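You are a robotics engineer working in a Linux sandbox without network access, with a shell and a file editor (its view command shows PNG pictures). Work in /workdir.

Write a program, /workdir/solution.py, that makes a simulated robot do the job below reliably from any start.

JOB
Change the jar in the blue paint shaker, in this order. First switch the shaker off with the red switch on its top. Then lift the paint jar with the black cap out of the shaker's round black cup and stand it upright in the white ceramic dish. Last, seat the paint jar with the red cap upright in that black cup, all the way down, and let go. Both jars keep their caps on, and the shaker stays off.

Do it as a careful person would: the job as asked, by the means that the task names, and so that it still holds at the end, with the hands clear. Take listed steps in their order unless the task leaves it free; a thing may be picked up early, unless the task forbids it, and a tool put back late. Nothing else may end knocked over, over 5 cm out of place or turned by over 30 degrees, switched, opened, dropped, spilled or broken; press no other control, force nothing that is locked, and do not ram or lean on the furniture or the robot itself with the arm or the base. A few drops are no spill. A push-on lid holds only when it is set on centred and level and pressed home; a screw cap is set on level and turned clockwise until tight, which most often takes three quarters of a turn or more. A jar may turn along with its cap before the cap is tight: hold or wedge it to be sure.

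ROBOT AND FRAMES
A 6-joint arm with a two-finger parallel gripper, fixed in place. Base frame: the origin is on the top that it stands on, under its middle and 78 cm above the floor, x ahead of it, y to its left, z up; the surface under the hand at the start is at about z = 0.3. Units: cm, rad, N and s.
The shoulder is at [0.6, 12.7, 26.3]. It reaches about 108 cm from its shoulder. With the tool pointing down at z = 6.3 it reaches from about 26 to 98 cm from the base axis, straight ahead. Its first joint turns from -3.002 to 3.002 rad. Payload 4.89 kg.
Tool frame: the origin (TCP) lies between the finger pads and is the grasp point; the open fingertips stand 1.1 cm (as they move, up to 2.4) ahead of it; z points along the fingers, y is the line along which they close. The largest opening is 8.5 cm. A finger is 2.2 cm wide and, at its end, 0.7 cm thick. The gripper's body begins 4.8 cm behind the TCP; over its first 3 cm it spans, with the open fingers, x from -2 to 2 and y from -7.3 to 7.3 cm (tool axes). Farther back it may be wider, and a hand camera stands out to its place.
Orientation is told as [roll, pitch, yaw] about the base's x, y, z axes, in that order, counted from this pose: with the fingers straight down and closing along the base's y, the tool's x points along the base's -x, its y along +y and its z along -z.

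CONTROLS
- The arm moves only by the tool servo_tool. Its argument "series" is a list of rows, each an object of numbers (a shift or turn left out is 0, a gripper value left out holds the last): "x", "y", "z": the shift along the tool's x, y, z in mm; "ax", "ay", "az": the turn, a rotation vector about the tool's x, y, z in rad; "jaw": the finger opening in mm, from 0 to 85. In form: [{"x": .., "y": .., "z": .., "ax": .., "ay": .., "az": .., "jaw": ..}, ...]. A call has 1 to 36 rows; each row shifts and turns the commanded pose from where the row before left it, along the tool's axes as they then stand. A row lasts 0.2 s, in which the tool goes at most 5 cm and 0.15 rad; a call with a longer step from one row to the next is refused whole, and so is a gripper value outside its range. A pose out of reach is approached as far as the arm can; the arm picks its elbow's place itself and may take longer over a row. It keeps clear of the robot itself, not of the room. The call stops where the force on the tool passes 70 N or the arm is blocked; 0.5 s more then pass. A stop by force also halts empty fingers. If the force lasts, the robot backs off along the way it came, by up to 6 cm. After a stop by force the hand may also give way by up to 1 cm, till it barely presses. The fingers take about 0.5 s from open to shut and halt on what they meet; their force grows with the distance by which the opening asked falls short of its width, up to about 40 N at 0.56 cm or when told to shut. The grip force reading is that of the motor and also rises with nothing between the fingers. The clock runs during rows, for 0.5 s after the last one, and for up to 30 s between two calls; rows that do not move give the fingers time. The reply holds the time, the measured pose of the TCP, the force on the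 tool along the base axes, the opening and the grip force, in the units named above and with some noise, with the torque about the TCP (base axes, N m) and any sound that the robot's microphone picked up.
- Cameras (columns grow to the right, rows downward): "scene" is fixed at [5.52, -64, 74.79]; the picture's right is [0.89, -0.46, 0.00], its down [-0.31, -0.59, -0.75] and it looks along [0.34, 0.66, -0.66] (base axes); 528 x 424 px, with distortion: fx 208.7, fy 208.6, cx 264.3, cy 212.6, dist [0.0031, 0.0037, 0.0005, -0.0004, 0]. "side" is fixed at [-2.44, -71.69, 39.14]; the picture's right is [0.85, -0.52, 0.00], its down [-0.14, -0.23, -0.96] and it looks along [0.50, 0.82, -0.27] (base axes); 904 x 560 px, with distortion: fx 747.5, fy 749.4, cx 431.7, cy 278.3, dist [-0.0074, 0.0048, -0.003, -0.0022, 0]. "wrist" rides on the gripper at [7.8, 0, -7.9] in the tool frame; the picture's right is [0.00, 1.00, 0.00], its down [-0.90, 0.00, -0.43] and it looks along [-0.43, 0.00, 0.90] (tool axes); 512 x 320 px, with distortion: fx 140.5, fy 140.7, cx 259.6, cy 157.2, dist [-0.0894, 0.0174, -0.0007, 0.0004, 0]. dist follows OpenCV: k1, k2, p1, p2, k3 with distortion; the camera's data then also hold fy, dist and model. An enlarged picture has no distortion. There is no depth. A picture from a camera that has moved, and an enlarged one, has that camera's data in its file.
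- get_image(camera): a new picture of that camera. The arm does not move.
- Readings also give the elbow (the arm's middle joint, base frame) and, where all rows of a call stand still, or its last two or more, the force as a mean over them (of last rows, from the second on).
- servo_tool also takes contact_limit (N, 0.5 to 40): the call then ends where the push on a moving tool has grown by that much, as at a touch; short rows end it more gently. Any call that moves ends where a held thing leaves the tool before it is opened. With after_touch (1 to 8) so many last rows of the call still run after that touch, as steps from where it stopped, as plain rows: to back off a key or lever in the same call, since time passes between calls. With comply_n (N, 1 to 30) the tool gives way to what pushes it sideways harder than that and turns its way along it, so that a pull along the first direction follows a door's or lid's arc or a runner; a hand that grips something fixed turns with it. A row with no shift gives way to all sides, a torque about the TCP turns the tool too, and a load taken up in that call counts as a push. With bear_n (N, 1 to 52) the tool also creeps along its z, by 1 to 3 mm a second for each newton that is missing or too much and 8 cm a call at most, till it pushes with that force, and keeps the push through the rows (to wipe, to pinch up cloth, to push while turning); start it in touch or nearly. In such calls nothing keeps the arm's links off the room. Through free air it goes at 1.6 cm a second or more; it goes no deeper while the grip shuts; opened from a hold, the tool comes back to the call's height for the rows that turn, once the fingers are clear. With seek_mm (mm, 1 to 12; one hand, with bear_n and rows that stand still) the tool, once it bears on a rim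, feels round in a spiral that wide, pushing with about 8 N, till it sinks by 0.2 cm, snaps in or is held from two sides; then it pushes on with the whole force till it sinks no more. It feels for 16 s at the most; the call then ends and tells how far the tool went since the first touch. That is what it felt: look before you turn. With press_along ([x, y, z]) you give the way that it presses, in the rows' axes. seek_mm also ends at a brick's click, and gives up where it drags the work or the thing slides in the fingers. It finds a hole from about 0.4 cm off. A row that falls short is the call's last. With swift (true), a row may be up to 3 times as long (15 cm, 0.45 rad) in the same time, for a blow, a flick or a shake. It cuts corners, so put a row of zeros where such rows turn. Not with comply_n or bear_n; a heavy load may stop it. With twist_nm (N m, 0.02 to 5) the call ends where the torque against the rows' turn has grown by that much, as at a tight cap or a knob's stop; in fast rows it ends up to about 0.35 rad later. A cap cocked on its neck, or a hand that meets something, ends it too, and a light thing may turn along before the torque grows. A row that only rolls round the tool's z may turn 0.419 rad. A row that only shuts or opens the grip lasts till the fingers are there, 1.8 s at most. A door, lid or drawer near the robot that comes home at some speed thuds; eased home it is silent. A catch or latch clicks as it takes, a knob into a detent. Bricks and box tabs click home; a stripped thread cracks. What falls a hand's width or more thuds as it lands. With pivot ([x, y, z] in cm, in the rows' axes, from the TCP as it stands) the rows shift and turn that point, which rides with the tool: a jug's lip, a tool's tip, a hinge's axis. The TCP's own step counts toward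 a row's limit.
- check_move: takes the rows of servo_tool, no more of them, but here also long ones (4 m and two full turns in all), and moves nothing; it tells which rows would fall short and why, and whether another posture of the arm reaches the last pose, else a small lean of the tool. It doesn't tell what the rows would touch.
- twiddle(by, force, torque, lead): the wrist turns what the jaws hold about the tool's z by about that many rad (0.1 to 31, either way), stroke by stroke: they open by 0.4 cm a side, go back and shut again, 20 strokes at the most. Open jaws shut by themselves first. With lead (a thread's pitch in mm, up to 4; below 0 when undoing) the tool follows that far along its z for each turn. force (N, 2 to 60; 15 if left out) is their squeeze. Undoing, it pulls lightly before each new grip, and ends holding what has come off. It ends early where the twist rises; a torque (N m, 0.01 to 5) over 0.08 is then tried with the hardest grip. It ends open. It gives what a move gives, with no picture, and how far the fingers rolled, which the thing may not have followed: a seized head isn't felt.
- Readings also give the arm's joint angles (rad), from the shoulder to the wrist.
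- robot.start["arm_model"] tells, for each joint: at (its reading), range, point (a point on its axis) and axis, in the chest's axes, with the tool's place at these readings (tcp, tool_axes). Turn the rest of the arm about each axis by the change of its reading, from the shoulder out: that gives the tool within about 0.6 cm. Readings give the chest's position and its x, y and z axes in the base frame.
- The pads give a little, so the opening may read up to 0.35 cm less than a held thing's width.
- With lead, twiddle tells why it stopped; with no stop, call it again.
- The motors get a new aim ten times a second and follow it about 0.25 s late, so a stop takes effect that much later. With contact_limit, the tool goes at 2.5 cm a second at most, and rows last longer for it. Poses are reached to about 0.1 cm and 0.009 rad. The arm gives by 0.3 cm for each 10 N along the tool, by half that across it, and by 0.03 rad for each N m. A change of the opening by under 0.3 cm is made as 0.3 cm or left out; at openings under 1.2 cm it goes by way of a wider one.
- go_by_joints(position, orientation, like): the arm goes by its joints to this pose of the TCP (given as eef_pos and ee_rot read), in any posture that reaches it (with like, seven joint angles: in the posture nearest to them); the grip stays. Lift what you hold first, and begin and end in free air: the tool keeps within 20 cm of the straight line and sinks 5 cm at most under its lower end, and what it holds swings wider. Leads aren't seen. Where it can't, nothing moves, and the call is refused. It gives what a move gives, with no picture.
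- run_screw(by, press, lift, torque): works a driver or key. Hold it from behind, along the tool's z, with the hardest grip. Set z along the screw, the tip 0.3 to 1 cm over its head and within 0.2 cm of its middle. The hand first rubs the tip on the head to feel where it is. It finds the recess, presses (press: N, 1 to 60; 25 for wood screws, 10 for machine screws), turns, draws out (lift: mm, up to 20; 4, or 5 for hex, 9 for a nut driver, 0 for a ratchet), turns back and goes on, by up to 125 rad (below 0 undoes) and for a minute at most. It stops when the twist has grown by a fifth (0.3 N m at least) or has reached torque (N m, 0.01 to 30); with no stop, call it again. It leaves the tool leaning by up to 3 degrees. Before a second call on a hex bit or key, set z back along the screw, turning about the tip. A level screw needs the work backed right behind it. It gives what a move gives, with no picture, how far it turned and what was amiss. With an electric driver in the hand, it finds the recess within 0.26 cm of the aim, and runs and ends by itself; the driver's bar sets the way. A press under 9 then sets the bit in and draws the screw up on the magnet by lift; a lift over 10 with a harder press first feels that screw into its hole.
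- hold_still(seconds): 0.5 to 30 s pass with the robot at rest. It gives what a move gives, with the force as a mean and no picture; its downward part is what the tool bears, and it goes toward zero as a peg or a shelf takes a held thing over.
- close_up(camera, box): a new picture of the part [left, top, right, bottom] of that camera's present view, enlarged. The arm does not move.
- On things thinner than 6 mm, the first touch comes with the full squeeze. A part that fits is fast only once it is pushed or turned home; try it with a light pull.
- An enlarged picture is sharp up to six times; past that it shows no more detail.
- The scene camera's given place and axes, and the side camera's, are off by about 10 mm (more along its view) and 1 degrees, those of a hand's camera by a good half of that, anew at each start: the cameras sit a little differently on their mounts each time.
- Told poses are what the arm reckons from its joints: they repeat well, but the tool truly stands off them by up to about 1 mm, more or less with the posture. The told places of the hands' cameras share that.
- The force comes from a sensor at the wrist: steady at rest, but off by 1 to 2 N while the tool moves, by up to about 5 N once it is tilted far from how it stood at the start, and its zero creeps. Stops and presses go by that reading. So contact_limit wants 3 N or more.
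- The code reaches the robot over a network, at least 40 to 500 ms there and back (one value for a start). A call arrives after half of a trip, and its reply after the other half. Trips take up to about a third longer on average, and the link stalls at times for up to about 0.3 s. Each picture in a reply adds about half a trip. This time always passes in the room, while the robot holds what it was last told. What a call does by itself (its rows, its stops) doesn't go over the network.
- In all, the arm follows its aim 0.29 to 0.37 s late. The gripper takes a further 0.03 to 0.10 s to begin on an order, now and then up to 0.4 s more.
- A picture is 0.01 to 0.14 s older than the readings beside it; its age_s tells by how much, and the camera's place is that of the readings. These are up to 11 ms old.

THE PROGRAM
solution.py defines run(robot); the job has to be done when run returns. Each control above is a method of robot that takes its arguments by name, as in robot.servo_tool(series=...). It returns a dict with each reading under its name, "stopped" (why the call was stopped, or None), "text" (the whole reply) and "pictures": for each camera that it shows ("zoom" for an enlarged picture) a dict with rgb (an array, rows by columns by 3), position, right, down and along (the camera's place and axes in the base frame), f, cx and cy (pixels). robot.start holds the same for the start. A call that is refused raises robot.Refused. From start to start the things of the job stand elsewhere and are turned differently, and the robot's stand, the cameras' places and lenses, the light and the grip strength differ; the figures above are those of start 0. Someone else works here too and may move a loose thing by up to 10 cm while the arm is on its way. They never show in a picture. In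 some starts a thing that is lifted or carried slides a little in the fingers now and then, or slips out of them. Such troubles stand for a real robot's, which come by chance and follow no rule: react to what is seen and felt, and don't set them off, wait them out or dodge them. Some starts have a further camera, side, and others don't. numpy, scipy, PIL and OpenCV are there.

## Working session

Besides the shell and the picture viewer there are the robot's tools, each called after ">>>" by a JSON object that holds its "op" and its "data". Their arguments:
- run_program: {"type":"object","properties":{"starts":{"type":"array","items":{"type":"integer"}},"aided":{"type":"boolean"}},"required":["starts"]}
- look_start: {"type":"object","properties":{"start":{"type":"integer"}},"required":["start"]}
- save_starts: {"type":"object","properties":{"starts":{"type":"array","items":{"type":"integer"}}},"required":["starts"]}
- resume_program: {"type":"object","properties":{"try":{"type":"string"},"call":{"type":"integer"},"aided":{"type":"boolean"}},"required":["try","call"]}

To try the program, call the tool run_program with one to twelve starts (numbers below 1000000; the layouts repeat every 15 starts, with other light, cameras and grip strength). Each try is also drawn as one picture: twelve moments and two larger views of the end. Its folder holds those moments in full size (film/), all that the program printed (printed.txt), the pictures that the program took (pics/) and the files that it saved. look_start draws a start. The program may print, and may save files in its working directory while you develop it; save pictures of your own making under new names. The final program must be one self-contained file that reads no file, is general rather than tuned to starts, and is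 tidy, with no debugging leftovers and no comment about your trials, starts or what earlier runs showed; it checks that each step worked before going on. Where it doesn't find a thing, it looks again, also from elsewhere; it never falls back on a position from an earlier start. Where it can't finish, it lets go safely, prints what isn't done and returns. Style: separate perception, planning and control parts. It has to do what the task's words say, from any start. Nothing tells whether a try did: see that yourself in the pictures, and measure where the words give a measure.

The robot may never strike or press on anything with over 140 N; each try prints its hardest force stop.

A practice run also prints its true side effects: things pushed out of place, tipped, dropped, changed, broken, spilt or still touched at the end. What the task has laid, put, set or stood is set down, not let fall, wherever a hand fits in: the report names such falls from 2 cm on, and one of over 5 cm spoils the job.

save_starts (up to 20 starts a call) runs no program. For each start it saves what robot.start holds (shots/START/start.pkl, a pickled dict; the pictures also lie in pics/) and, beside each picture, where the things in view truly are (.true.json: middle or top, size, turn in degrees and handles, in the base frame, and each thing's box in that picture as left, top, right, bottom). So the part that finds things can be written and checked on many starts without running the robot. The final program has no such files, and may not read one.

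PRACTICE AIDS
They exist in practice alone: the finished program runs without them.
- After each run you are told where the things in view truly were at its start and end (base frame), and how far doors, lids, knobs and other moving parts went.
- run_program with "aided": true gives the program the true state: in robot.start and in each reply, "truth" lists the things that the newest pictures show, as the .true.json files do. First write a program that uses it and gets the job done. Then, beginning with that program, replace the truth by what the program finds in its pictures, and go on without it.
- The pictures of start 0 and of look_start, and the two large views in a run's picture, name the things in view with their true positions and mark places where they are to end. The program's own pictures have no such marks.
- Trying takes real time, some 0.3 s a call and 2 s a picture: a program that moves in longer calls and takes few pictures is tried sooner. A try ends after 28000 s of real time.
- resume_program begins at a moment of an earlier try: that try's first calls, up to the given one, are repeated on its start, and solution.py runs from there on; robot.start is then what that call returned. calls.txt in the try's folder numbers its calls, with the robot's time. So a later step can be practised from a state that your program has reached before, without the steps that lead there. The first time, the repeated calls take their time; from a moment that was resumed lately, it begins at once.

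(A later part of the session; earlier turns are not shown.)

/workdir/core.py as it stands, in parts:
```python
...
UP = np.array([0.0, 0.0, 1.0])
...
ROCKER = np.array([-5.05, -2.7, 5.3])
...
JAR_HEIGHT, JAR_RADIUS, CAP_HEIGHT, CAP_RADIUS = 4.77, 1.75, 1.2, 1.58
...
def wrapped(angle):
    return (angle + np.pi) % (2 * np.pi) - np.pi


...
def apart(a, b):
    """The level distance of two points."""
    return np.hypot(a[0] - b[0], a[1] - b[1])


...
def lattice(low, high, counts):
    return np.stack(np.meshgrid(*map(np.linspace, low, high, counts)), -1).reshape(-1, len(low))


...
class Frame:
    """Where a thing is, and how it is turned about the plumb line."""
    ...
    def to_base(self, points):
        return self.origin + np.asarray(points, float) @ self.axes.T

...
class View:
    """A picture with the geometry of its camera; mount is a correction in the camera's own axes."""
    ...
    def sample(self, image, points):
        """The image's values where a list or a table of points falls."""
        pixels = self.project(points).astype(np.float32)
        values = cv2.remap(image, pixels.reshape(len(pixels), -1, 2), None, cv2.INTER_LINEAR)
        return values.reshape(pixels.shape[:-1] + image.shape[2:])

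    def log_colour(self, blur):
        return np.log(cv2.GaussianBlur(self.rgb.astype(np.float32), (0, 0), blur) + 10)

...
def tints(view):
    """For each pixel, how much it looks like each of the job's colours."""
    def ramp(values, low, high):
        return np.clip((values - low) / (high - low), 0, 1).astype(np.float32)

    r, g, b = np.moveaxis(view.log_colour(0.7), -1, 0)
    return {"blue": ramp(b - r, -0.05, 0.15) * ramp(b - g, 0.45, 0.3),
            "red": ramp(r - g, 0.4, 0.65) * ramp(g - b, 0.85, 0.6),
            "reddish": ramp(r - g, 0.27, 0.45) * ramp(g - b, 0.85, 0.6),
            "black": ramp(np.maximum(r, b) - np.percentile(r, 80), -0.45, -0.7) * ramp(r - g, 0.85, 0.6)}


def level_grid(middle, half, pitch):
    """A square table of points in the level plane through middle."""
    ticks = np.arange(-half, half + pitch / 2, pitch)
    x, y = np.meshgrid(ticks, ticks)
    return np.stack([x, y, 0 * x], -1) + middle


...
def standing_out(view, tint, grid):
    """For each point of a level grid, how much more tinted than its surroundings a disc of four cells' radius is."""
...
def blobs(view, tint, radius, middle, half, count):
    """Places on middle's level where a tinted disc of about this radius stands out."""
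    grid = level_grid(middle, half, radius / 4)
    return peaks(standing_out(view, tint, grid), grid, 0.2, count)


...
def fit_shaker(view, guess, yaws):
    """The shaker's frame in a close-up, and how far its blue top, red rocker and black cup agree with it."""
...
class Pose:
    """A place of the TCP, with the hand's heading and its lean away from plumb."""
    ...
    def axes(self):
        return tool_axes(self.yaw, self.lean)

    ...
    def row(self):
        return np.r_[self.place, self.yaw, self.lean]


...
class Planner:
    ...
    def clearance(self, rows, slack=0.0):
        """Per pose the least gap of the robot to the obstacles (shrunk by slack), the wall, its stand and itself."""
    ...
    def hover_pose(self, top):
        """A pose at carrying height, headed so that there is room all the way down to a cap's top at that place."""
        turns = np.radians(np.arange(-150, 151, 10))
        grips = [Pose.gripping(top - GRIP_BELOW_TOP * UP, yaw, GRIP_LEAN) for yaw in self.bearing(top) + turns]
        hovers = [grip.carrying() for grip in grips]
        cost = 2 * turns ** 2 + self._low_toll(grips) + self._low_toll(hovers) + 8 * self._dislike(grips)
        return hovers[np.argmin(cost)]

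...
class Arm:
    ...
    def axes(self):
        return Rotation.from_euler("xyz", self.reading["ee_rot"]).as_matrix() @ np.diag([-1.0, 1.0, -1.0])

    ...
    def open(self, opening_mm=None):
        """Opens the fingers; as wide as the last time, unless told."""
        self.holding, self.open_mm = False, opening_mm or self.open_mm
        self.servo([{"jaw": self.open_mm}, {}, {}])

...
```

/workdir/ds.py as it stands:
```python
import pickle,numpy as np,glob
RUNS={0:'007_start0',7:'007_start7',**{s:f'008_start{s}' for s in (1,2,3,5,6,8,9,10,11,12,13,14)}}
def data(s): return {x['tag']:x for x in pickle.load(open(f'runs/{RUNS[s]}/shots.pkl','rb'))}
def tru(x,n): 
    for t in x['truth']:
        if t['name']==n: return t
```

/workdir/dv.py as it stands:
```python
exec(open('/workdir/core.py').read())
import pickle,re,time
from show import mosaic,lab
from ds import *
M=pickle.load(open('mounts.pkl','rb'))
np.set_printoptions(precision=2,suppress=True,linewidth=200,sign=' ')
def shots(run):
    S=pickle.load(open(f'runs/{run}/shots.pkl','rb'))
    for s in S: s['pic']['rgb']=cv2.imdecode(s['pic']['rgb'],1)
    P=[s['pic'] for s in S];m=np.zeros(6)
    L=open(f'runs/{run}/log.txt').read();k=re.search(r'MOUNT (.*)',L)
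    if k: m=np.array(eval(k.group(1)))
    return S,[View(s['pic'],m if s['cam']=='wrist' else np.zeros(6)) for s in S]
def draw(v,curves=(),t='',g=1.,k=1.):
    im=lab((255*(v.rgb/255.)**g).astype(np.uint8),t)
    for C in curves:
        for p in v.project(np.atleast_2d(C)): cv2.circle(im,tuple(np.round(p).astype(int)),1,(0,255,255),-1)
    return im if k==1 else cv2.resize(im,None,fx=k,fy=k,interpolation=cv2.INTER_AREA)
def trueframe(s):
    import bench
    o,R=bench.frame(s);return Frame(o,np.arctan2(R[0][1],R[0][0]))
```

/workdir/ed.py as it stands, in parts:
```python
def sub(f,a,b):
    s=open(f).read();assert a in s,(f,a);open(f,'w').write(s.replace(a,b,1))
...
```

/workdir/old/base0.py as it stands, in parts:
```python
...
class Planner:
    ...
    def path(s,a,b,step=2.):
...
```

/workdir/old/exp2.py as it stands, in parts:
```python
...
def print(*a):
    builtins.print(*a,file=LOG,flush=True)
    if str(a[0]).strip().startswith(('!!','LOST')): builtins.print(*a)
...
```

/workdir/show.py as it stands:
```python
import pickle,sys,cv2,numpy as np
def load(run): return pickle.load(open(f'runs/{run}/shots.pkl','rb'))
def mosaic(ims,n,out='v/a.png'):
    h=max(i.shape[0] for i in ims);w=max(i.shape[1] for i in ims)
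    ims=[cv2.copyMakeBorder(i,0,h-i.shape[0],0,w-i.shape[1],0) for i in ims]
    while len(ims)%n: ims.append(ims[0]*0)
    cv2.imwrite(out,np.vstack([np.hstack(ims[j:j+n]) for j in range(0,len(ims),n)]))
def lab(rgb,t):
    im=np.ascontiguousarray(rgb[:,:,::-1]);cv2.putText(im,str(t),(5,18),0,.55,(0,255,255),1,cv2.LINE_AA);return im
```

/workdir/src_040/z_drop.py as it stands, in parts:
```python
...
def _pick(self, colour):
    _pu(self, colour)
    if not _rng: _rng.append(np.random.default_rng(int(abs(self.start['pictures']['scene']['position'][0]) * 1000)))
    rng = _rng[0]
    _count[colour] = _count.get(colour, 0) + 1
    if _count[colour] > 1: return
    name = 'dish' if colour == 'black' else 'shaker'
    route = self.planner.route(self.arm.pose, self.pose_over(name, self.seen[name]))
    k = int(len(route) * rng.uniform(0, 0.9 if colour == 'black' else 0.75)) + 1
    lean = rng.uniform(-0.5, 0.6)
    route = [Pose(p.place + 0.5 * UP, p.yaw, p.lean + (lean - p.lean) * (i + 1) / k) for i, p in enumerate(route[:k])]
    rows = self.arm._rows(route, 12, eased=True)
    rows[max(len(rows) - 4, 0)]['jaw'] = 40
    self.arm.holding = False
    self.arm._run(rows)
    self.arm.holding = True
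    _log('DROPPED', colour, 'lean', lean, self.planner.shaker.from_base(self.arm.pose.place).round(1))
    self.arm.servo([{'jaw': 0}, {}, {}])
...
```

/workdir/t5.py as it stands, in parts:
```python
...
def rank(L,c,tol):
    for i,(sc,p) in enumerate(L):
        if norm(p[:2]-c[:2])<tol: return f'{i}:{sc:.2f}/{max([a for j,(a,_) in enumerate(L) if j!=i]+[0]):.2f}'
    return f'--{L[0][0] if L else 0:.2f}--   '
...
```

```bash
cd /workdir && grep -v -e '^# travel' -e 'views_from' -e pose_over runs/043_start158/log.txt | cut -c1-170 | awk '!/servo.*op (5|3)\.[0-9]+ [0-9.]+ +$/' | head -120
```

```text
# leave red [81.4   2.09  4.77]
# attempt seat .
# seat_red_jar
# pick_up red
# set_right red
# find_loose red
    fit_loose_jar (V3, V4, V5) red [85.78  3.41  1.8 ] -> .
# leave red [86.92  3.18  4.24]
# stand_up red .
    toppled_grip . . [ 30.1 -33.4   0.4] [ 29.9 -33.2   5.2] -> (P(86.14 3.61 2.80 y2.64 l-0.84), 54, None)
# lift red
  [22] servo 16 4 t 216.3 [51.12, -25.09, 3.24] F [-1.5, -0.3, -0.6] op 3.35 20.5 stopped in row 12: the force on the tool changed by as much as was asked; the commanded 
# let_go
# leave red [ 50.34 -24.65   3.24]
# find_loose red
    fit_loose_jar (V9, V10, V11) red [ 49.03 -23.78   1.8 ] -> .
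# leave red [ 49.91 -24.43   4.66]
# stand_up red .
    toppled_grip . . [ 30.1 -33.4   0.4] [ 29.9 -33.2   5.2] -> (P(47.99 -23.34 3.40 y-0.51 l0.36), 54, 4.17)
# lift red
  [47] servo 7 4 t 285.1 [48.12, -22.24, 5.42] F [-2.3, 0.8, 0.5] op 3.24 20.8 stopped in row 4: the force on the tool changed by as much as was asked; the commanded pos 
# let_go
# leave red [ 47.17 -21.74   5.68]
# find_loose red
    fit_loose_jar (V15, V16, V17) red [ 47.17 -21.74   4.6 ] -> .
# leave red [ 47.21 -21.75   5.12]
# approach red jar
# sightings red jar
    fit_cap V18 red [ 47.21 -21.75   5.12] 1 1.2 -> [ 47.18 -21.75   5.19]
    fit_cap V19 red [ 47.18 -21.75   5.19] 1 1.2 -> [ 47.2  -21.72   5.07]
    fit_cap V20 red [ 47.2  -21.72   5.07] 1 1.2 -> [ 47.18 -21.7    5.05]
# lift red
# set_in_cup
# approach shaker
# sightings shaker
    blobs V21 arr 5.5 [75.7 23.4  4. ] 22 -> []
    blobs V22 arr 5.5 [0. 0. 4.] 100 -> [[27.88 58.12  4.  ] [29.25 58.12  4.  ] [29.25 59.5   4.  ]]
    fit_shaker V23 [27.88 58.12  4.  ] (-3.14, 3.14) -> (F(31.92 60.03 167.1°), 0.113)
    fit_shaker V24 [29.25 58.12  4.  ] (-3.14, 3.14) -> (F(31.26 62.10 152.3°), 0.0744)
    fit_shaker V25 [29.25 59.5   4.  ] (-3.14, 3.14) -> (F(31.16 61.86 156.9°), 0.0722)
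    blobs V26 arr 5.5 [0. 0. 4.] 100 -> [[ 96.62  52.62   4.  ] [ -9.25  19.62   4.  ] [ 73.25  22.38   4.  ] [-18.88  38.88   4.  ]]
    fit_shaker V27 [96.62 52.62  4.  ] (-3.14, 3.14) -> (F(91.92 53.19 160.5°), 0)
    fit_shaker V28 [-9.25 19.62  4.  ] (-3.14, 3.14) -> (F(-10.83 17.61 -128.9°), 0)
    fit_shaker V29 [73.25 22.38  4.  ] (-3.14, 3.14) -> (F(75.13 25.07 45.8°), 0.819)
    blobs V30 arr 5.5 [75.13 25.07  4.  ] 22 -> []
    fit_shaker V31 [-18.88  38.88   4.  ] (-3.14, 3.14) -> (F(-15.10 43.89 57.3°), 0)
    blobs V32 arr 5.5 [0. 0. 4.] 100 -> [[80.12 16.88  4.  ] [30.62 54.    4.  ]]
    fit_shaker V33 [80.12 16.88  4.  ] (-3.14, 3.14) -> (F(76.90 22.12 43.8°), 0.439)
    fit_shaker V34 [30.62 54.    4.  ] (-3.14, 3.14) -> (F(28.34 53.29 -6.5°), 0.0273)
    blobs V35 arr 5.5 [0. 0. 4.] 100 -> []
    blobs V36 arr 5.5 [0. 0. 4.] 100 -> [[ 34.75  33.38   4.  ] [  3.12  -6.5    4.  ] [ 14.12 -14.75   4.  ] [ 73.25  22.38   4.  ]]
    fit_shaker V37 [34.75 33.38  4.  ] (-3.14, 3.14) -> (F(36.67 33.01 44.6°), 0)
    fit_shaker V38 [ 3.12 -6.5   4.  ] (-3.14, 3.14) -> (F(-0.77 -11.69 -121.0°), 0)
    fit_shaker V39 [ 14.12 -14.75   4.  ] (-3.14, 3.14) -> (F(9.51 -12.21 144.7°), 0)
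    fit_shaker V40 [73.25 22.38  4.  ] (-3.14, 3.14) -> (F(75.14 25.08 45.8°), 0.829)
    blobs V41 arr 5.5 [0. 0. 4.] 100 -> [[ 80.12  16.88   4.  ] [ 30.62  54.     4.  ] [-86.25  81.5    4.  ] [-94.5   87.     4.  ]]
    fit_shaker V42 [80.12 16.88  4.  ] (-3.14, 3.14) -> (F(76.88 22.15 43.9°), 0.457)
    fit_shaker V43 [30.62 54.    4.  ] (-3.14, 3.14) -> (F(28.38 53.28 -7.0°), 0.0293)
    fit_shaker V44 [-86.25  81.5    4.  ] (-3.14, 3.14) -> (F(-89.66 78.51 -134.8°), 0)
    fit_shaker V45 [-94.5  87.    4. ] (-3.14, 3.14) -> (F(-100.24 83.26 -139.4°), 0)
    blobs V46 arr 5.5 [0. 0. 4.] 100 -> [[73.25 21.    4.  ]]
    fit_shaker V47 [73.25 21.    4.  ] (-3.14, 3.14) -> (F(75.41 23.30 46.1°), 0.37)
    blobs V48 arr 5.5 [0. 0. 4.] 100 -> [[ 34.75  33.38   4.  ] [ 12.75 -14.75   4.  ] [  1.75  -6.5    4.  ] [ 73.25  22.38   4.  ]]
    fit_shaker V49 [34.75 33.38  4.  ] (-3.14, 3.14) -> (F(33.78 29.11 -42.3°), 0)
    fit_shaker V50 [ 12.75 -14.75   4.  ] (-3.14, 3.14) -> (F(7.95 -12.07 144.2°), 0)
    fit_shaker V51 [ 1.75 -6.5   4.  ] (-3.14, 3.14) -> (F(-2.58 -13.01 -137.8°), 0)
    fit_shaker V52 [73.25 22.38  4.  ] (-3.14, 3.14) -> (F(75.13 25.07 46.0°), 0.828)
    blobs V53 arr 5.5 [0. 0. 4.] 100 -> [[ 80.12  16.88   4.  ] [ 30.62  54.     4.  ] [-94.5   87.     4.  ]]
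    fit_shaker V54 [80.12 16.88  4.  ] (-3.14, 3.14) -> (F(76.89 22.13 43.8°), 0.467)
    fit_shaker V55 [30.62 54.    4.  ] (-3.14, 3.14) -> (F(28.38 53.30 -6.6°), 0.0304)
    fit_shaker V56 [-94.5  87.    4. ] (-3.14, 3.14) -> (F(-99.06 83.63 -143.9°), 0)
    blobs V57 arr 5.5 [0. 0. 4.] 100 -> []
    blobs V58 arr 5.5 [0. 0. 4.] 100 -> [[ 96.62  26.5    4.  ] [ 96.62  14.12   4.  ] [ 67.75  44.38   4.  ] [-12.    19.62   4.  ]]
    fit_shaker V59 [96.62 26.5   4.  ] (-3.14, 3.14) -> (F(92.65 29.94 142.3°), 0)
    fit_shaker V60 [96.62 14.12  4.  ] (-3.14, 3.14) -> (F(95.50 16.66 -42.5°), 0)
    fit_shaker V61 [67.75 44.38  4.  ] (-3.14, 3.14) -> (F(72.62 40.00 -32.2°), 0)
    fit_shaker V62 [-12.    19.62   4.  ] (-3.14, 3.14) -> (F(-11.95 18.02 -136.4°), 0)
    blobs V63 arr 5.5 [0. 0. 4.] 100 -> [[  80.12   16.88    4.  ] [  30.62   54.      4.  ] [ -87.62   87.      4.  ] [-100.     95.25    4.  ]]
    fit_shaker V64 [80.12 16.88  4.  ] (-3.14, 3.14) -> (F(76.91 22.10 43.7°), 0.453)
    fit_shaker V65 [30.62 54.    4.  ] (-3.14, 3.14) -> (F(28.33 53.29 -6.5°), 0.0268)
    fit_shaker V66 [-87.62  87.     4.  ] (-3.14, 3.14) -> (F(-88.59 81.57 -139.2°), 0)
    fit_shaker V67 [-100.     95.25    4.  ] (-3.14, 3.14) -> (F(-100.24 91.85 -135.7°), 0)
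    blobs V68 arr 5.5 [0. 0. 4.] 100 -> [[73.25 21.    4.  ]]
    fit_shaker V69 [73.25 21.    4.  ] (-3.14, 3.14) -> (F(75.40 23.09 45.9°), 0.47)
    blobs V70 arr 5.5 [0. 0. 4.] 100 -> [[ 96.62  14.12   4.  ] [ 96.62  26.5    4.  ] [ 67.75  45.75   4.  ] [-12.    19.62   4.  ]]
    fit_shaker V71 [96.62 14.12  4.  ] (-3.14, 3.14) -> (F(95.12 20.02 147.6°), 0)
    fit_shaker V72 [96.62 26.5   4.  ] (-3.14, 3.14) -> (F(92.95 30.19 143.0°), 0)
    fit_shaker V73 [67.75 45.75  4.  ] (-3.14, 3.14) -> (F(68.88 42.28 -38.4°), 0)
    fit_shaker V74 [-12.    19.62   4.  ] (-3.14, 3.14) -> (F(-11.88 17.96 -136.1°), 0)
    blobs V75 arr 5.5 [0. 0. 4.] 100 -> [[  80.12   16.88    4.  ] [  30.62   54.      4.  ] [-100.     95.25    4.  ] [ -86.25   85.62    4.  ]]
    fit_shaker V76 [80.12 16.88  4.  ] (-3.14, 3.14) -> (F(76.89 22.12 43.7°), 0.45)
    fit_shaker V77 [30.62 54.    4.  ] (-3.14, 3.14) -> (F(28.39 53.29 -6.6°), 0.0331)
    fit_shaker V78 [-100.     95.25    4.  ] (-3.14, 3.14) -> (F(-101.74 91.38 -135.7°), 0)
    fit_shaker V79 [-86.25  85.62   4.  ] (-3.14, 3.14) -> (F(-89.16 82.68 -132.4°), 0)
    blobs V80 arr 5.5 [0. 0. 4.] 100 -> []
    blobs V81 arr 5.5 [0. 0. 4.] 100 -> [[ 84.25  80.12   4.  ] [-10.62  19.62   4.  ] [ 81.5   30.62   4.  ] [ 77.38  66.38   4.  ]]
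    fit_shaker V82 [84.25 80.12  4.  ] (-3.14, 3.14) -> (F(90.29 75.05 -27.3°), 0)
    fit_shaker V83 [-10.62  19.62   4.  ] (-3.14, 3.14) -> (F(-11.51 17.86 -133.1°), 0)
    fit_shaker V84 [81.5  30.62  4.  ] (-3.14, 3.14) -> (F(80.44 31.17 92.6°), 0)
    fit_shaker V85 [77.38 66.38  4.  ] (-3.14, 3.14) -> (F(80.83 63.84 -18.9°), 0)
    blobs V86 arr 5.5 [0. 0. 4.] 100 -> [[  80.12   16.88    4.  ] [  30.62   54.      4.  ] [-100.     95.25    4.  ]]
    fit_shaker V87 [80.12 16.88  4.  ] (-3.14, 3.14) -> (F(76.90 22.11 43.7°), 0.358)
    fit_shaker V88 [30.62 54.    4.  ] (-3.14, 3.14) -> (F(28.37 53.31 -6.6°), 0.0284)
    fit_shaker V89 [-100.     95.25    4.  ] (-3.14, 3.14) -> (F(-95.05 91.54 -66.7°), 0)
    blobs V90 arr 5.5 [0. 0. 4.] 100 -> [[73.25 21.    4.  ]]
    fit_shaker V91 [73.25 21.    4.  ] (-3.14, 3.14) -> (F(75.49 23.07 45.5°), 0.33)
    blobs V92 arr 5.5 [0. 0. 4.] 100 -> [[ 84.25  80.12   4.  ] [-10.62  19.62   4.  ] [ 81.5   30.62   4.  ] [ 78.75  66.38   4.  ]]
    fit_shaker V93 [84.25 80.12  4.  ] (-3.14, 3.14) -> (F(89.68 75.05 -16.2°), 0)
    fit_shaker V94 [-10.62  19.62   4.  ] (-3.14, 3.14) -> (F(-11.21 17.74 -130.8°), 0)
    fit_shaker V95 [81.5  30.62  4.  ] (-3.14, 3.14) -> (F(75.94 30.77 98.9°), 0)
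    fit_shaker V96 [78.75 66.38  4.  ] (-3.14, 3.14) -> (F(81.55 65.40 -19.4°), 0)
    blobs V97 arr 5.5 [0. 0. 4.] 100 -> [[  30.62   54.      4.  ] [  80.12   16.88    4.  ] [-100.     95.25    4.  ]]
    fit_shaker V98 [30.62 54.    4.  ] (-3.14, 3.14) -> (F(28.38 53.29 -6.9°), 0.0308)
    fit_shaker V99 [80.12 16.88  4.  ] (-3.14, 3.14) -> (F(76.88 22.13 43.8°), 0.345)
    fit_shaker V100 [-100.     95.25    4.  ] (-3.14, 3.14) -> (F(-95.48 89.63 -119.9°), 0)
!! TROUBLE the shaker is not to be seen
# back_off
# seat_red_jar
# set_in_cup
# approach shaker
```

```bash
cd /workdir && grep -v -e '^# travel' -e 'views_from' -e pose_over runs/043_start158/log.txt | cut -c1-170 | sed -n '/!! TROUBLE/,$p' | head -24; cat > t91.py <<'E'
from dv import *
S,V=shots('043_start158');m=np.array([0.0019,-0.4206,-0.2223,-0.0114,0.002,0.0022])
ims=[]
for n in (21,30,101):
    v=View(S[n]['pic'],m);t=tints(v)['blue'];ims+=[lab(v.rgb,n),np.dstack([(255*t).astype(np.uint8)]*3)]
    g=level_grid(np.array([75.7,23.4,4]),22,5.5/4);print(n,standing_out(v,t,g).max())
    F=Frame([75.7,23.4,0],np.radians(45));c=v.sample(v.log_colour(.7),F.to_base(lattice((-6.2,-4.2,4.7),(3,4.2,4.7),(5,5,1))));print(np.sort(c[:,2]-c[:,0]))
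mosaic(ims,2,'m.png')
E
python t91.py
```

```text
!! TROUBLE the shaker is not to be seen
# back_off
# seat_red_jar
# set_in_cup
# approach shaker
# sightings shaker
  [163] servo 20  t 427.9 [74.99, 24.87, 14.85] F [-0.4, -0.4, -1.7] op 3.2 21.0   
    blobs V101 arr 5.5 [75.13 25.07  4.  ] 22 -> [[75.13 22.32  4.  ]]
    fit_shaker V102 [75.13 22.32  4.  ] (-0.2, 1.8) -> (F(75.49 23.58 44.6°), 0.425)
# cup
    fit_cup V103 [75.49 23.58  7.7 ] 0.7 -> [75.64 23.29  7.76]
# bring_foot [75.64 23.29  8.66]
# held_foot
    fit_tipped_jar V104 [74.88 25.15 14.49] [-0.94 -0.35  0.  ] -> ([74.73 25.42 14.39], [ 0.   -0.01  1.  ])
  [168] servo 7 8 t 433.2 [75.86, 22.7, 13.93] F [-0.2, 0.4, -0.9] op 3.2 21.0   
# line_up (0, 0)
# held_foot
    fit_tipped_jar V105 [75.75 22.98 13.57] [-0.94 -0.35  0.  ] -> ([75.64 23.26 13.4 ], [ 0. -0.  1.])
# cup
    fit_cup V106 [75.49 23.58  7.7 ] 0.7 -> [75.63 23.28  7.72]
# lower_onto 5.62 [75.63 23.28  8.63]
  [171] servo 16 5 t 439.4 [75.88, 22.7, 10.82] F [-0.6, 0.2, 0.2] op 3.2 20.3 stopped in row 16: the force on the tool changed by as much as was asked; the commanded po 
# let_go
# leave red [75.77 22.98 10.46]
21 0.16321154784511877
[-0.7  -0.39 -0.37 -0.35 -0.34 -0.32 -0.29 -0.14 -0.07 -0.06 -0.05 -0.04 -0.02 -0.02 -0.02  0.01  0.02  0.03  0.03  0.05  0.06  0.1   0.11  0.12  0.15]
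30 0.14801324944238406
[-0.67 -0.39 -0.36 -0.36 -0.32 -0.26 -0.25 -0.19 -0.12 -0.11 -0.1  -0.04 -0.03 -0.02 -0.01 -0.    0.01  0.02  0.03  0.06  0.07  0.08  0.08  0.1   0.11]
101 0.32044446790540543
[-0.78 -0.66 -0.31 -0.29 -0.24 -0.24 -0.24 -0.22 -0.15 -0.07 -0.    0.03  0.03  0.04  0.04  0.06  0.07  0.08  0.08  0.08  0.08  0.12  0.14  0.14  0.15]
```

View /workdir/m.png

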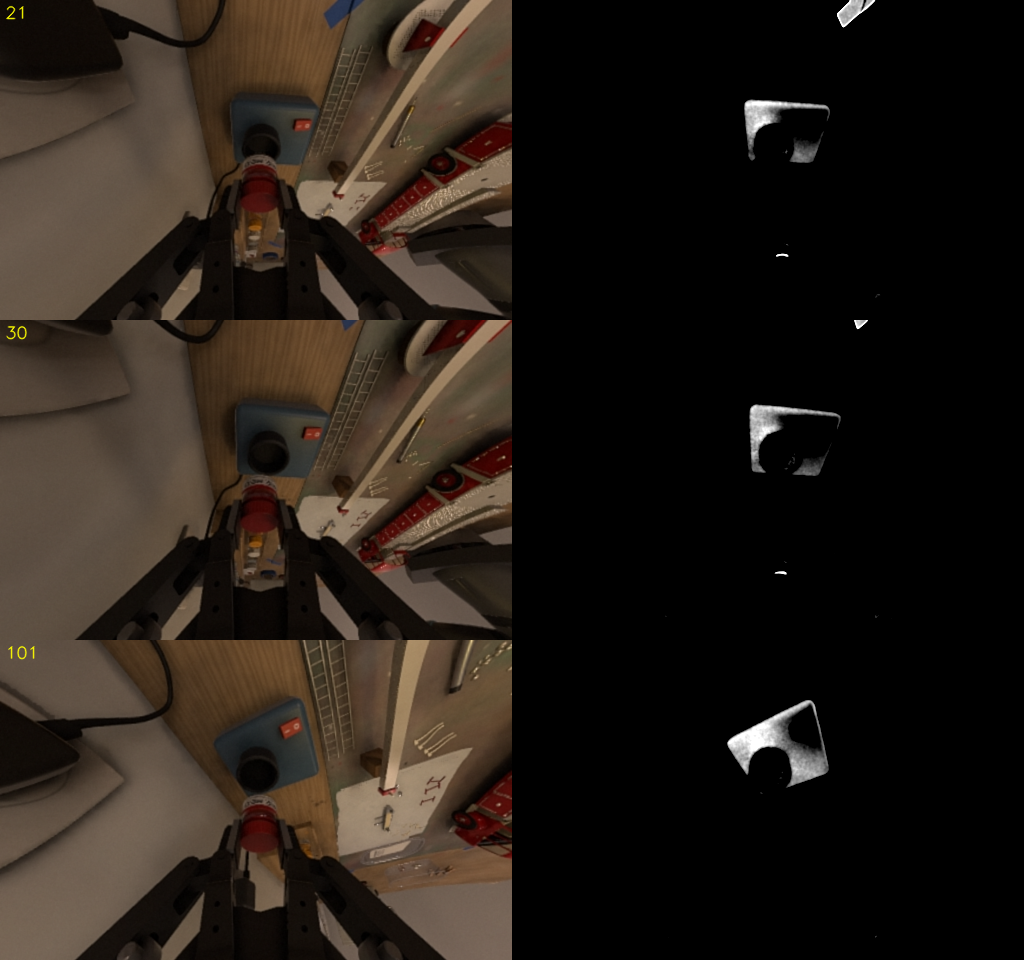

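```bash
cd /workdir && cat > t92.py <<'E'
from dv import *
import glob,os
rows=[]
for d in sorted(glob.glob('runs/0[2-4]*_start1[0-9][0-9]')):
    if not os.path.exists(d+'/shots.pkl') or not os.path.exists(d+'/log.txt'): continue
    L=open(d+'/log.txt').read()
    ms=re.findall(r'blobs V(\d+) arr 5.5 \[([^\]]*)\] 22 -> (.*)\n(?:.*fit_shaker V(\d+).*-> \(F\((\S+) (\S+) (\S+)°\), (\S+)\))?',L)
    if not ms or 'MOUNT' not in L: continue
    S=pickle.load(open(d+'/shots.pkl','rb'));m=np.array(eval(re.search(r'MOUNT (.*)',L).group(1)))
    def V(n): p=dict(S[n]['pic']);p['rgb']=cv2.imdecode(p['rgb'],1);return View(p,m)
    for n,c,res,k,x,y,yaw,fit in ms:
        rows.append(dict(run=d[5:],wide=V(int(n)),mid=np.array(c.split(),float),close=V(int(k)) if k else None,F=Frame([float(x),float(y),0],np.radians(float(yaw))) if k else None,fit=float(fit or 0)))
for r in rows:
    for k in('wide','close'):
        if r[k] is not None: r[k]=dict(vars(r[k]),rgb=cv2.imencode('.png',r[k].rgb)[1])
    if r['F']: r['F']=(r['F'].origin,r['F'].yaw)
pickle.dump(rows,open('shk.pkl','wb'));print(len(rows))
E
python t92.py; cat > t93.py <<'E'
from dv import *
def mk(d):
    if d is None: return None
    v=View.__new__(View);v.__dict__.update(d);v.rgb=cv2.imdecode(d['rgb'],1);return v
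rows=pickle.load(open('shk.pkl','rb'))
for r in rows: r['wide']=mk(r['wide']);r['close']=mk(r['close']);r['F']=r['F'] and Frame(*r['F'])
if __name__=='__main__':
    out=[]
    for r in rows:
        v=r['wide'];so=standing_out(v,tints(v)['blue'],level_grid(r['mid'],8,5.5/4)).max()
        c=np.log(v.rgb[270:315,215:300].reshape(-1,3).astype(float).mean(0)+10);raw=v.rgb[270:315,215:300].reshape(-1,3).mean(0)
        top=lattice((-6.2,-4.2,4.7),(3.0,4.2,4.7),(7,7,1));top=top[(norm(top[:,:2],axis=1)>2.9)&(norm(top-ROCKER,axis=1)>1.6)]
        t=v.sample(v.log_colour(.7),r['F'].to_base(top)) if r['F'] else np.zeros((1,3))
        a=v.log_colour(.7);br=a[...,2]-a[...,0]
        out.append((so,r['fit'],np.median(t[:,2]-t[:,0]),np.log(raw[2]/raw[0]),*np.percentile(br,[50,80]),r['run']))
    out.sort()
    for o in out[:14]+out[-6:]: print(np.array(o[:-1]),o[-1])
    A=np.array([o[:-1] for o in out]);print(np.percentile(A,[0,5,25,50,95,100],axis=0));print(np.corrcoef(A.T))
E
python t93.py
```

```text
12
[ 0.4   0.52  0.08 -0.5  -0.26 -0.19] 022_start105
[ 0.42  0.49  0.05 -0.42 -0.25 -0.18] 037_start111
[ 0.63  0.82  0.16 -0.36 -0.24 -0.16] 037_start134
[ 0.63  0.85  0.19 -0.39 -0.26 -0.17] 037_start111
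[ 0.63  0.83  0.17 -0.38 -0.27 -0.18] 022_start105
[ 0.64  0.58  0.16 -0.44 -0.22 -0.13] 038_start134
[ 0.65  0.84  0.15 -0.34 -0.24 -0.16] 038_start134
[ 0.68  0.67  0.23 -0.33 -0.22 -0.15] 037_start142
[ 0.68  0.59  0.17 -0.42 -0.22 -0.13] 037_start134
[ 0.7   0.82  0.24 -0.34 -0.23 -0.15] 038_start142
[ 0.72  0.84  0.18 -0.28 -0.28 -0.17] 038_start142
[ 0.72  0.84  0.19 -0.28 -0.28 -0.17] 037_start142
[ 0.65  0.84  0.15 -0.34 -0.24 -0.16] 038_start134
[ 0.68  0.67  0.23 -0.33 -0.22 -0.15] 037_start142
[ 0.68  0.59  0.17 -0.42 -0.22 -0.13] 037_start134
[ 0.7   0.82  0.24 -0.34 -0.23 -0.15] 038_start142
[ 0.72  0.84  0.18 -0.28 -0.28 -0.17] 038_start142
[ 0.72  0.84  0.19 -0.28 -0.28 -0.17] 037_start142
[[ 0.4   0.49  0.05 -0.5  -0.28 -0.19]
 [ 0.41  0.51  0.06 -0.47 -0.28 -0.19]
 [ 0.63  0.59  0.15 -0.42 -0.26 -0.18]
 [ 0.64  0.82  0.17 -0.37 -0.25 -0.17]
 [ 0.72  0.84  0.23 -0.28 -0.22 -0.13]
 [ 0.72  0.85  0.24 -0.28 -0.22 -0.13]]
[[ 1.    0.69  0.89  0.74  0.1   0.5 ]
 [ 0.69  1.    0.63  0.75 -0.39 -0.13]
 [ 0.89  0.63  1.    0.62  0.22  0.41]
 [ 0.74  0.75  0.62  1.   -0.27 -0.05]
 [ 0.1  -0.39  0.22 -0.27  1.    0.81]
 [ 0.5  -0.13  0.41 -0.05  0.81  1.  ]]
```

```bash
cd /workdir && cat > t92.py <<'E'
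from dv import *
import glob,os,json
def ld(f):
    j=json.load(open(f[:-3]+'json'));j={k:np.array(v) if isinstance(v,list) else v for k,v in j.items()};return j
rows=[];done=set()
for d in sorted(glob.glob('runs/0[1-4]*_start*'),reverse=True):
    s=int(d.split('start')[1])
    if s in done: continue
    F=trueframe(s);fs=sorted(glob.glob(d+'/pics/*.png'));n=0
    for f,g in zip(fs,fs[1:]):
        if not f.endswith('wrist.png') or f.endswith('000_wrist.png'): continue
        j=ld(f);p=j['position']
        hit=p+j['along']*(7-p[2])/j['along'][2]
        if p[2]>25 or apart(hit,F.origin)>9: continue
        z=g if g.endswith('zoom.png') and norm(ld(g)['position']-p)<.1 else None
        rows.append(dict(s=s,wide=f,close=z));n+=1
        if n>=3: break
    if n: done.add(s)
pickle.dump(rows,open('shk.pkl','wb'));print(len(rows),len(done))
E
python t92.py; cat > t93.py <<'E'
from dv import *
import json
def ld(f):
    j=json.load(open(f[:-3]+'json'));j={k:np.array(v) if isinstance(v,list) else v for k,v in j.items()};j['rgb']=cv2.imread(f)[:,:,::-1];return View(j)
rows=pickle.load(open('shk.pkl','rb'))
if __name__=='__main__':
    out=[]
    for r in rows:
        v=ld(r['wide']);F=trueframe(r['s']);so=standing_out(v,tints(v)['blue'],level_grid(F.origin+4*UP,8,5.5/4)).max()
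        raw=v.rgb[270:315,215:300].reshape(-1,3).mean(0)
        top=lattice((-6.2,-4.2,4.7),(3.0,4.2,4.7),(7,7,1));top=top[(norm(top[:,:2],axis=1)>2.9)&(norm(top-ROCKER,axis=1)>1.6)]
        t=v.sample(v.log_colour(.7),F.to_base(top))
        a=v.log_colour(.7);br=a[...,2]-a[...,0]
        out.append((so,np.median(t[:,2]-t[:,0]),np.median(t[:,1]-t[:,0]),np.log(raw[2]/raw[0]),*np.percentile(br,[50,80,90]),r['wide'][5:]))
    out.sort()
    for o in out[:14]+out[-3:]: print(np.array(o[:-1]),o[-1])
    A=np.array([o[:-1] for o in out]);print(np.percentile(A,[0,5,25,50,95,100],axis=0));print(np.corrcoef(A.T)[1])
E
python t93.py
```

```text
218 106
[ 0.2  -0.    0.03 -0.84 -0.37 -0.3  -0.28] 043_start158/pics/213_wrist.png
[ 0.21 -0.01  0.06 -0.69 -0.37 -0.3  -0.28] 033_start120/pics/106_wrist.png
[ 0.21 -0.    0.04 -0.83 -0.38 -0.3  -0.29] 043_start158/pics/203_wrist.png
[ 0.21 -0.04  0.02 -0.63 -0.36 -0.29 -0.27] 040_start165/pics/093_wrist.png
[ 0.21 -0.    0.04 -0.84 -0.38 -0.3  -0.29] 043_start158/pics/204_wrist.png
[ 0.23 -0.01  0.05 -0.73 -0.36 -0.28 -0.27] 032_start113/pics/094_wrist.png
[ 0.25 -0.    0.08 -0.36 -0.33 -0.26 -0.24] 032_start114/pics/094_wrist.png
[ 0.27 -0.03  0.05 -0.69 -0.35 -0.27 -0.25] 039_start147/pics/105_wrist.png
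[ 0.27 -0.07  0.03 -0.38 -0.31 -0.23 -0.21] 021_start103/pics/092_wrist.png
[ 0.27 -0.04  0.07 -0.43 -0.32 -0.25 -0.23] 039_start150/pics/094_wrist.png
[ 0.28 -0.02  0.04 -0.62 -0.3  -0.21 -0.2 ] 040_start166/pics/094_wrist.png
[ 0.28 -0.07  0.04 -0.52 -0.32 -0.24 -0.22] 039_start144/pics/213_wrist.png
[ 0.29  0.07  0.1  -0.46 -0.3  -0.22 -0.21] 032_start118/pics/095_wrist.png
[ 0.29  0.02  0.08 -0.59 -0.31 -0.24 -0.22] 032_start110/pics/102_wrist.png
[ 0.73  0.2   0.19 -0.26 -0.19 -0.11 -0.09] 039_start151/pics/031_wrist.png
[ 0.74  0.02  0.08 -0.32 -0.24 -0.16 -0.13] 032_start119/pics/036_wrist.png
[ 0.76  0.18  0.17 -0.4  -0.22 -0.15 -0.13] 032_start119/pics/096_wrist.png
[[ 0.2  -0.23 -0.1  -0.84 -0.38 -0.3  -0.29]
 [ 0.28 -0.05  0.02 -0.62 -0.35 -0.27 -0.25]
 [ 0.42  0.04  0.08 -0.47 -0.3  -0.22 -0.2 ]
 [ 0.58  0.12  0.12 -0.39 -0.27 -0.19 -0.17]
 [ 0.71  0.23  0.18 -0.24 -0.18 -0.11 -0.09]
 [ 0.76  0.31  0.22 -0.16 -0.13 -0.05 -0.02]]
[ 0.64  1.    0.95  0.5   0.42  0.46  0.49]
```

```bash
cd /workdir && cat > t94.py <<'E'
import os;os.environ['OMP_NUM_THREADS']='1';os.environ['OPENBLAS_NUM_THREADS']='1'
import dv
from t93 import *
from multiprocessing import Pool
cv2.setNumThreads(1)
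T0=dv.tints
def ramp(values, low, high): return np.clip((values - low) / (high - low), 0, 1).astype(np.float32)
def variant(kind):
    def t(view):
        T=T0(view);r,g,b=np.moveaxis(view.log_colour(0.7),-1,0)
        if kind==1: T['blue']=ramp(b-r,-0.12,0.08)*ramp(b-g,.45,.3)
        if kind==2: T['blue']=ramp(b-r-np.clip(np.percentile(b-r,75),-.32,-.2),0.15,0.35)*ramp(b-g,.45,.3)
        if kind==3: T['blue']=ramp(b+g-2*r,-0.12,0.2)*ramp(b-g,.45,.3)
        return T
    return t
def one(r):
    v=ld(r['wide']);c=ld(r['close']) if r['close'] else None;F=trueframe(r['s']);out=[]
    for k in range(4):
        dv.tints=t=variant(k);g=level_grid(F.origin+4*UP,22,5.5/4);S=standing_out(v,t(v)['blue'],g);near=norm(g-F.origin,axis=-1)<10
        f,fit=dv.fit_shaker(c,F.origin+4*UP,(F.yaw-1,F.yaw+1)) if c else (F,np.nan)
        out.append((S[near].max(),S[~near].max(),fit,apart(f.origin,F.origin),abs(wrapped(f.yaw-F.yaw))))
    return out
if __name__=='__main__':
    R=np.array(Pool(2).map(one,rows));pickle.dump(R,open('r94.pkl','wb'))
    for k in range(4): print(k);print(np.nanpercentile(R[:,k],[0,1,5,50,95,100],axis=0).T)
    for i in np.argsort(R[:,0,2])[:10]: print(rows[i]['close'],R[i,:,2],R[i,:,3])
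E
time python t94.py
```

```text
0
[[ 0.15  0.19  0.28  0.59  0.72  0.78]
 [ 0.    0.01  0.04  0.12  0.23  0.34]
 [ 0.    0.    0.22  0.54  0.84  0.85]
 [ 0.    0.    0.    0.55  1.3   9.53]
 [ 0.    0.    0.    0.01  0.06  1.29]]
1
[[ 0.23  0.29  0.38  0.66  0.76  0.8 ]
 [ 0.02  0.04  0.06  0.14  0.29  0.51]
 [ 0.    0.    0.24  0.56  0.85  0.87]
 [ 0.    0.    0.    0.55  1.32  9.53]
 [ 0.    0.    0.    0.01  0.06  1.29]]
2
[[ 0.27  0.31  0.34  0.62  0.73  0.78]
 [ 0.    0.01  0.04  0.12  0.23  0.34]
 [ 0.    0.    0.26  0.56  0.85  0.85]
 [ 0.    0.    0.    0.55  1.3   9.53]
 [ 0.    0.    0.    0.01  0.06  1.29]]
3
[[ 0.2   0.26  0.37  0.65  0.75  0.79]
 [ 0.02  0.02  0.05  0.13  0.25  0.42]
 [ 0.    0.    0.26  0.58  0.84  0.86]
 [ 0.    0.    0.    0.55  1.32  9.53]
 [ 0.    0.    0.    0.01  0.06  1.29]]
runs/043_start158/pics/205_zoom.png [ 0.  0.  0.  0.] [ 9.53  9.53  9.53  9.53]
runs/016_start46/pics/066_zoom.png [ 0.  0.  0.  0.] [ 0.77  0.77  0.77  0.77]
runs/013_start28/pics/062_zoom.png [ 0.  0.  0.  0.] [ 0.35  0.35  0.35  0.35]
runs/013_start28/pics/077_zoom.png [ 0.01  0.01  0.01  0.01] [ 0.36  0.37  0.36  0.37]
runs/013_start28/pics/135_zoom.png [ 0.09  0.11  0.09  0.11] [ 0.22  0.22  0.22  0.22]
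runs/020_start62/pics/215_zoom.png [ 0.16  0.17  0.16  0.17] [ 0.77  0.77  0.77  0.77]
runs/021_start100/pics/093_zoom.png [ 0.16  0.15  0.15  0.16] [ 0.43  0.43  0.43  0.43]
runs/033_start130/pics/033_zoom.png [ 0.18  0.19  0.19  0.19] [ 0.48  0.48  0.48  0.48]
runs/032_start110/pics/042_zoom.png [ 0.21  0.21  0.21  0.22] [ 0.84  0.84  0.84  0.84]
runs/038_start134/pics/054_zoom.png [ 0.21  0.2   0.21  0.21] [ 0.51  0.51  0.51  0.51]
real	1m16.981s
user	2m10.620s
sys	0m20.135s
```

```bash
cd /workdir && cat > t95.py <<'E'
from t94 import *
import glob
runs={}
for d in sorted(glob.glob('runs/0[2-4]*_start1[0-9][0-9]')):
    if os.path.exists(d+'/pics/001_wrist.png') and os.path.exists(d+'/pics/003_scene.png') or glob.glob(d+'/pics/00[2-6]_scene.png'): runs[int(d.split('start')[1])]=d
def two(s):
    d=runs[s];F=trueframe(s);fs=[f for f in sorted(glob.glob(d+'/pics/0[01]*.png')) if '/000_' not in f];p0=None;out=[]
    for f in fs:
        v=ld(f);cam=f[-9:-4].strip('_')
        if not f.endswith('zoom.png'):
            if cam=='wrist' and p0 is not None: break
            p0=v.place;rank=[]
            for k in (0,2):
                B=blobs(v,variant(k)(v)['blue'],5.5,4*UP,100,4);rank.append(next((i for i,b in enumerate(B) if apart(b,F.origin)<9),9))
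            out.append(('w',s,cam,rank));continue
        if p0 is None or norm(v.place-p0)>.1: break
        ray=v.axes@np.r_[(v.size/2-v.middle)/v.focal,1];g=v.place+ray*(5-v.place[2])/ray[2];res=[]
        for k in (0,2):
            dv.tints=variant(k);fr,fit=dv.fit_shaker(v,g,(-np.pi,np.pi));res.append((fit,apart(fr.origin,F.origin),abs(wrapped(fr.yaw-F.yaw))))
        out.append(('z',s,f,res))
    return out
if __name__=='__main__':
    R=sum(Pool(2).map(two,list(runs)),[]);print(len(runs))
    for r in R:
        if r[0]=='w' and r[3][0]!=r[3][1]: print(r)
    Z=np.array([r[3] for r in R if r[0]=='z']);print(len(Z))
    for k in (0,1):
        ok=(Z[:,k,1]<7)&(Z[:,k,2]<.2);print('true',ok.sum(),np.percentile(Z[ok,k,0],[0,5,25,50]),(Z[ok,k,0]>.2).sum(),'false',np.sort(Z[~ok,k,0])[-6:],np.percentile(Z[ok&(Z[:,k,0]>.2),k,1:],[50,95,100],axis=0).T.ravel())
E
time python t95.py
```

```text
68
('w', 100, 'scene', [9, 3])
('w', 113, 'side', [1, 0])
('w', 115, 'side', [3, 2])
('w', 129, 'scene', [1, 0])
('w', 129, 'side', [9, 0])
('w', 147, 'scene', [2, 1])
308
true 183 [ 0.22  0.42  0.64  0.73] 183 false [ 0.34  0.47  0.48  0.49  0.61  0.63] [ 1.39  4.28  6.96  0.01  0.04  0.11]
true 182 [ 0.26  0.53  0.7   0.76] 182 false [ 0.47  0.48  0.49  0.63  0.68  0.68] [ 1.39  4.27  6.01  0.01  0.05  0.11]
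real	1m10.925s
user	2m3.715s
sys	0m8.761s
```

```bash
cd /workdir && python - <<'E'
from ed import *
sub(S,'''    """For each pixel, how much it looks like each of the job's colours."""''','''    """For each pixel, how much it looks like each of the job's colours; in warm light less blue will do."""''')
sub(S,'''    return {"blue": ramp(b - r, -0.05, 0.15) * ramp''','''    grey = np.clip(np.percentile(b - r, 75), -0.32, -0.2)
    return {"blue": ramp(b - r - grey, 0.15, 0.35) * ramp''')
s=open('src/z_drop.py').read()
a=s.index("    name = 'dish'");b=s.index("    rows = self.arm._rows")
s=s[:a]+'''    for _ in range(200):
        spot = self.planner.shaker.to_base([rng.uniform(-30, 3), rng.uniform(-19, 7), JAR_HEIGHT])
        goal = self.planner.hover_pose(spot)
        if self.planner.clearance(goal.row())[0] > 1.5 and apart(spot, self.planner.shaker.origin) > 2.5: break
    lean = rng.uniform(-0.1, 0.5)
    route = self.planner.route(self.arm.pose, goal); k = len(route)
    route = [Pose(p.place + 0.3 * UP, p.yaw, p.lean + (lean - p.lean) * (i + 1) / k) for i, p in enumerate(route)]
'''+s[b:]
open('src/z_drop2.py','w').write(s)
E
./mk.sh src/z_dev.py src/z_drop2.py
```

```text
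1371 core.py
```

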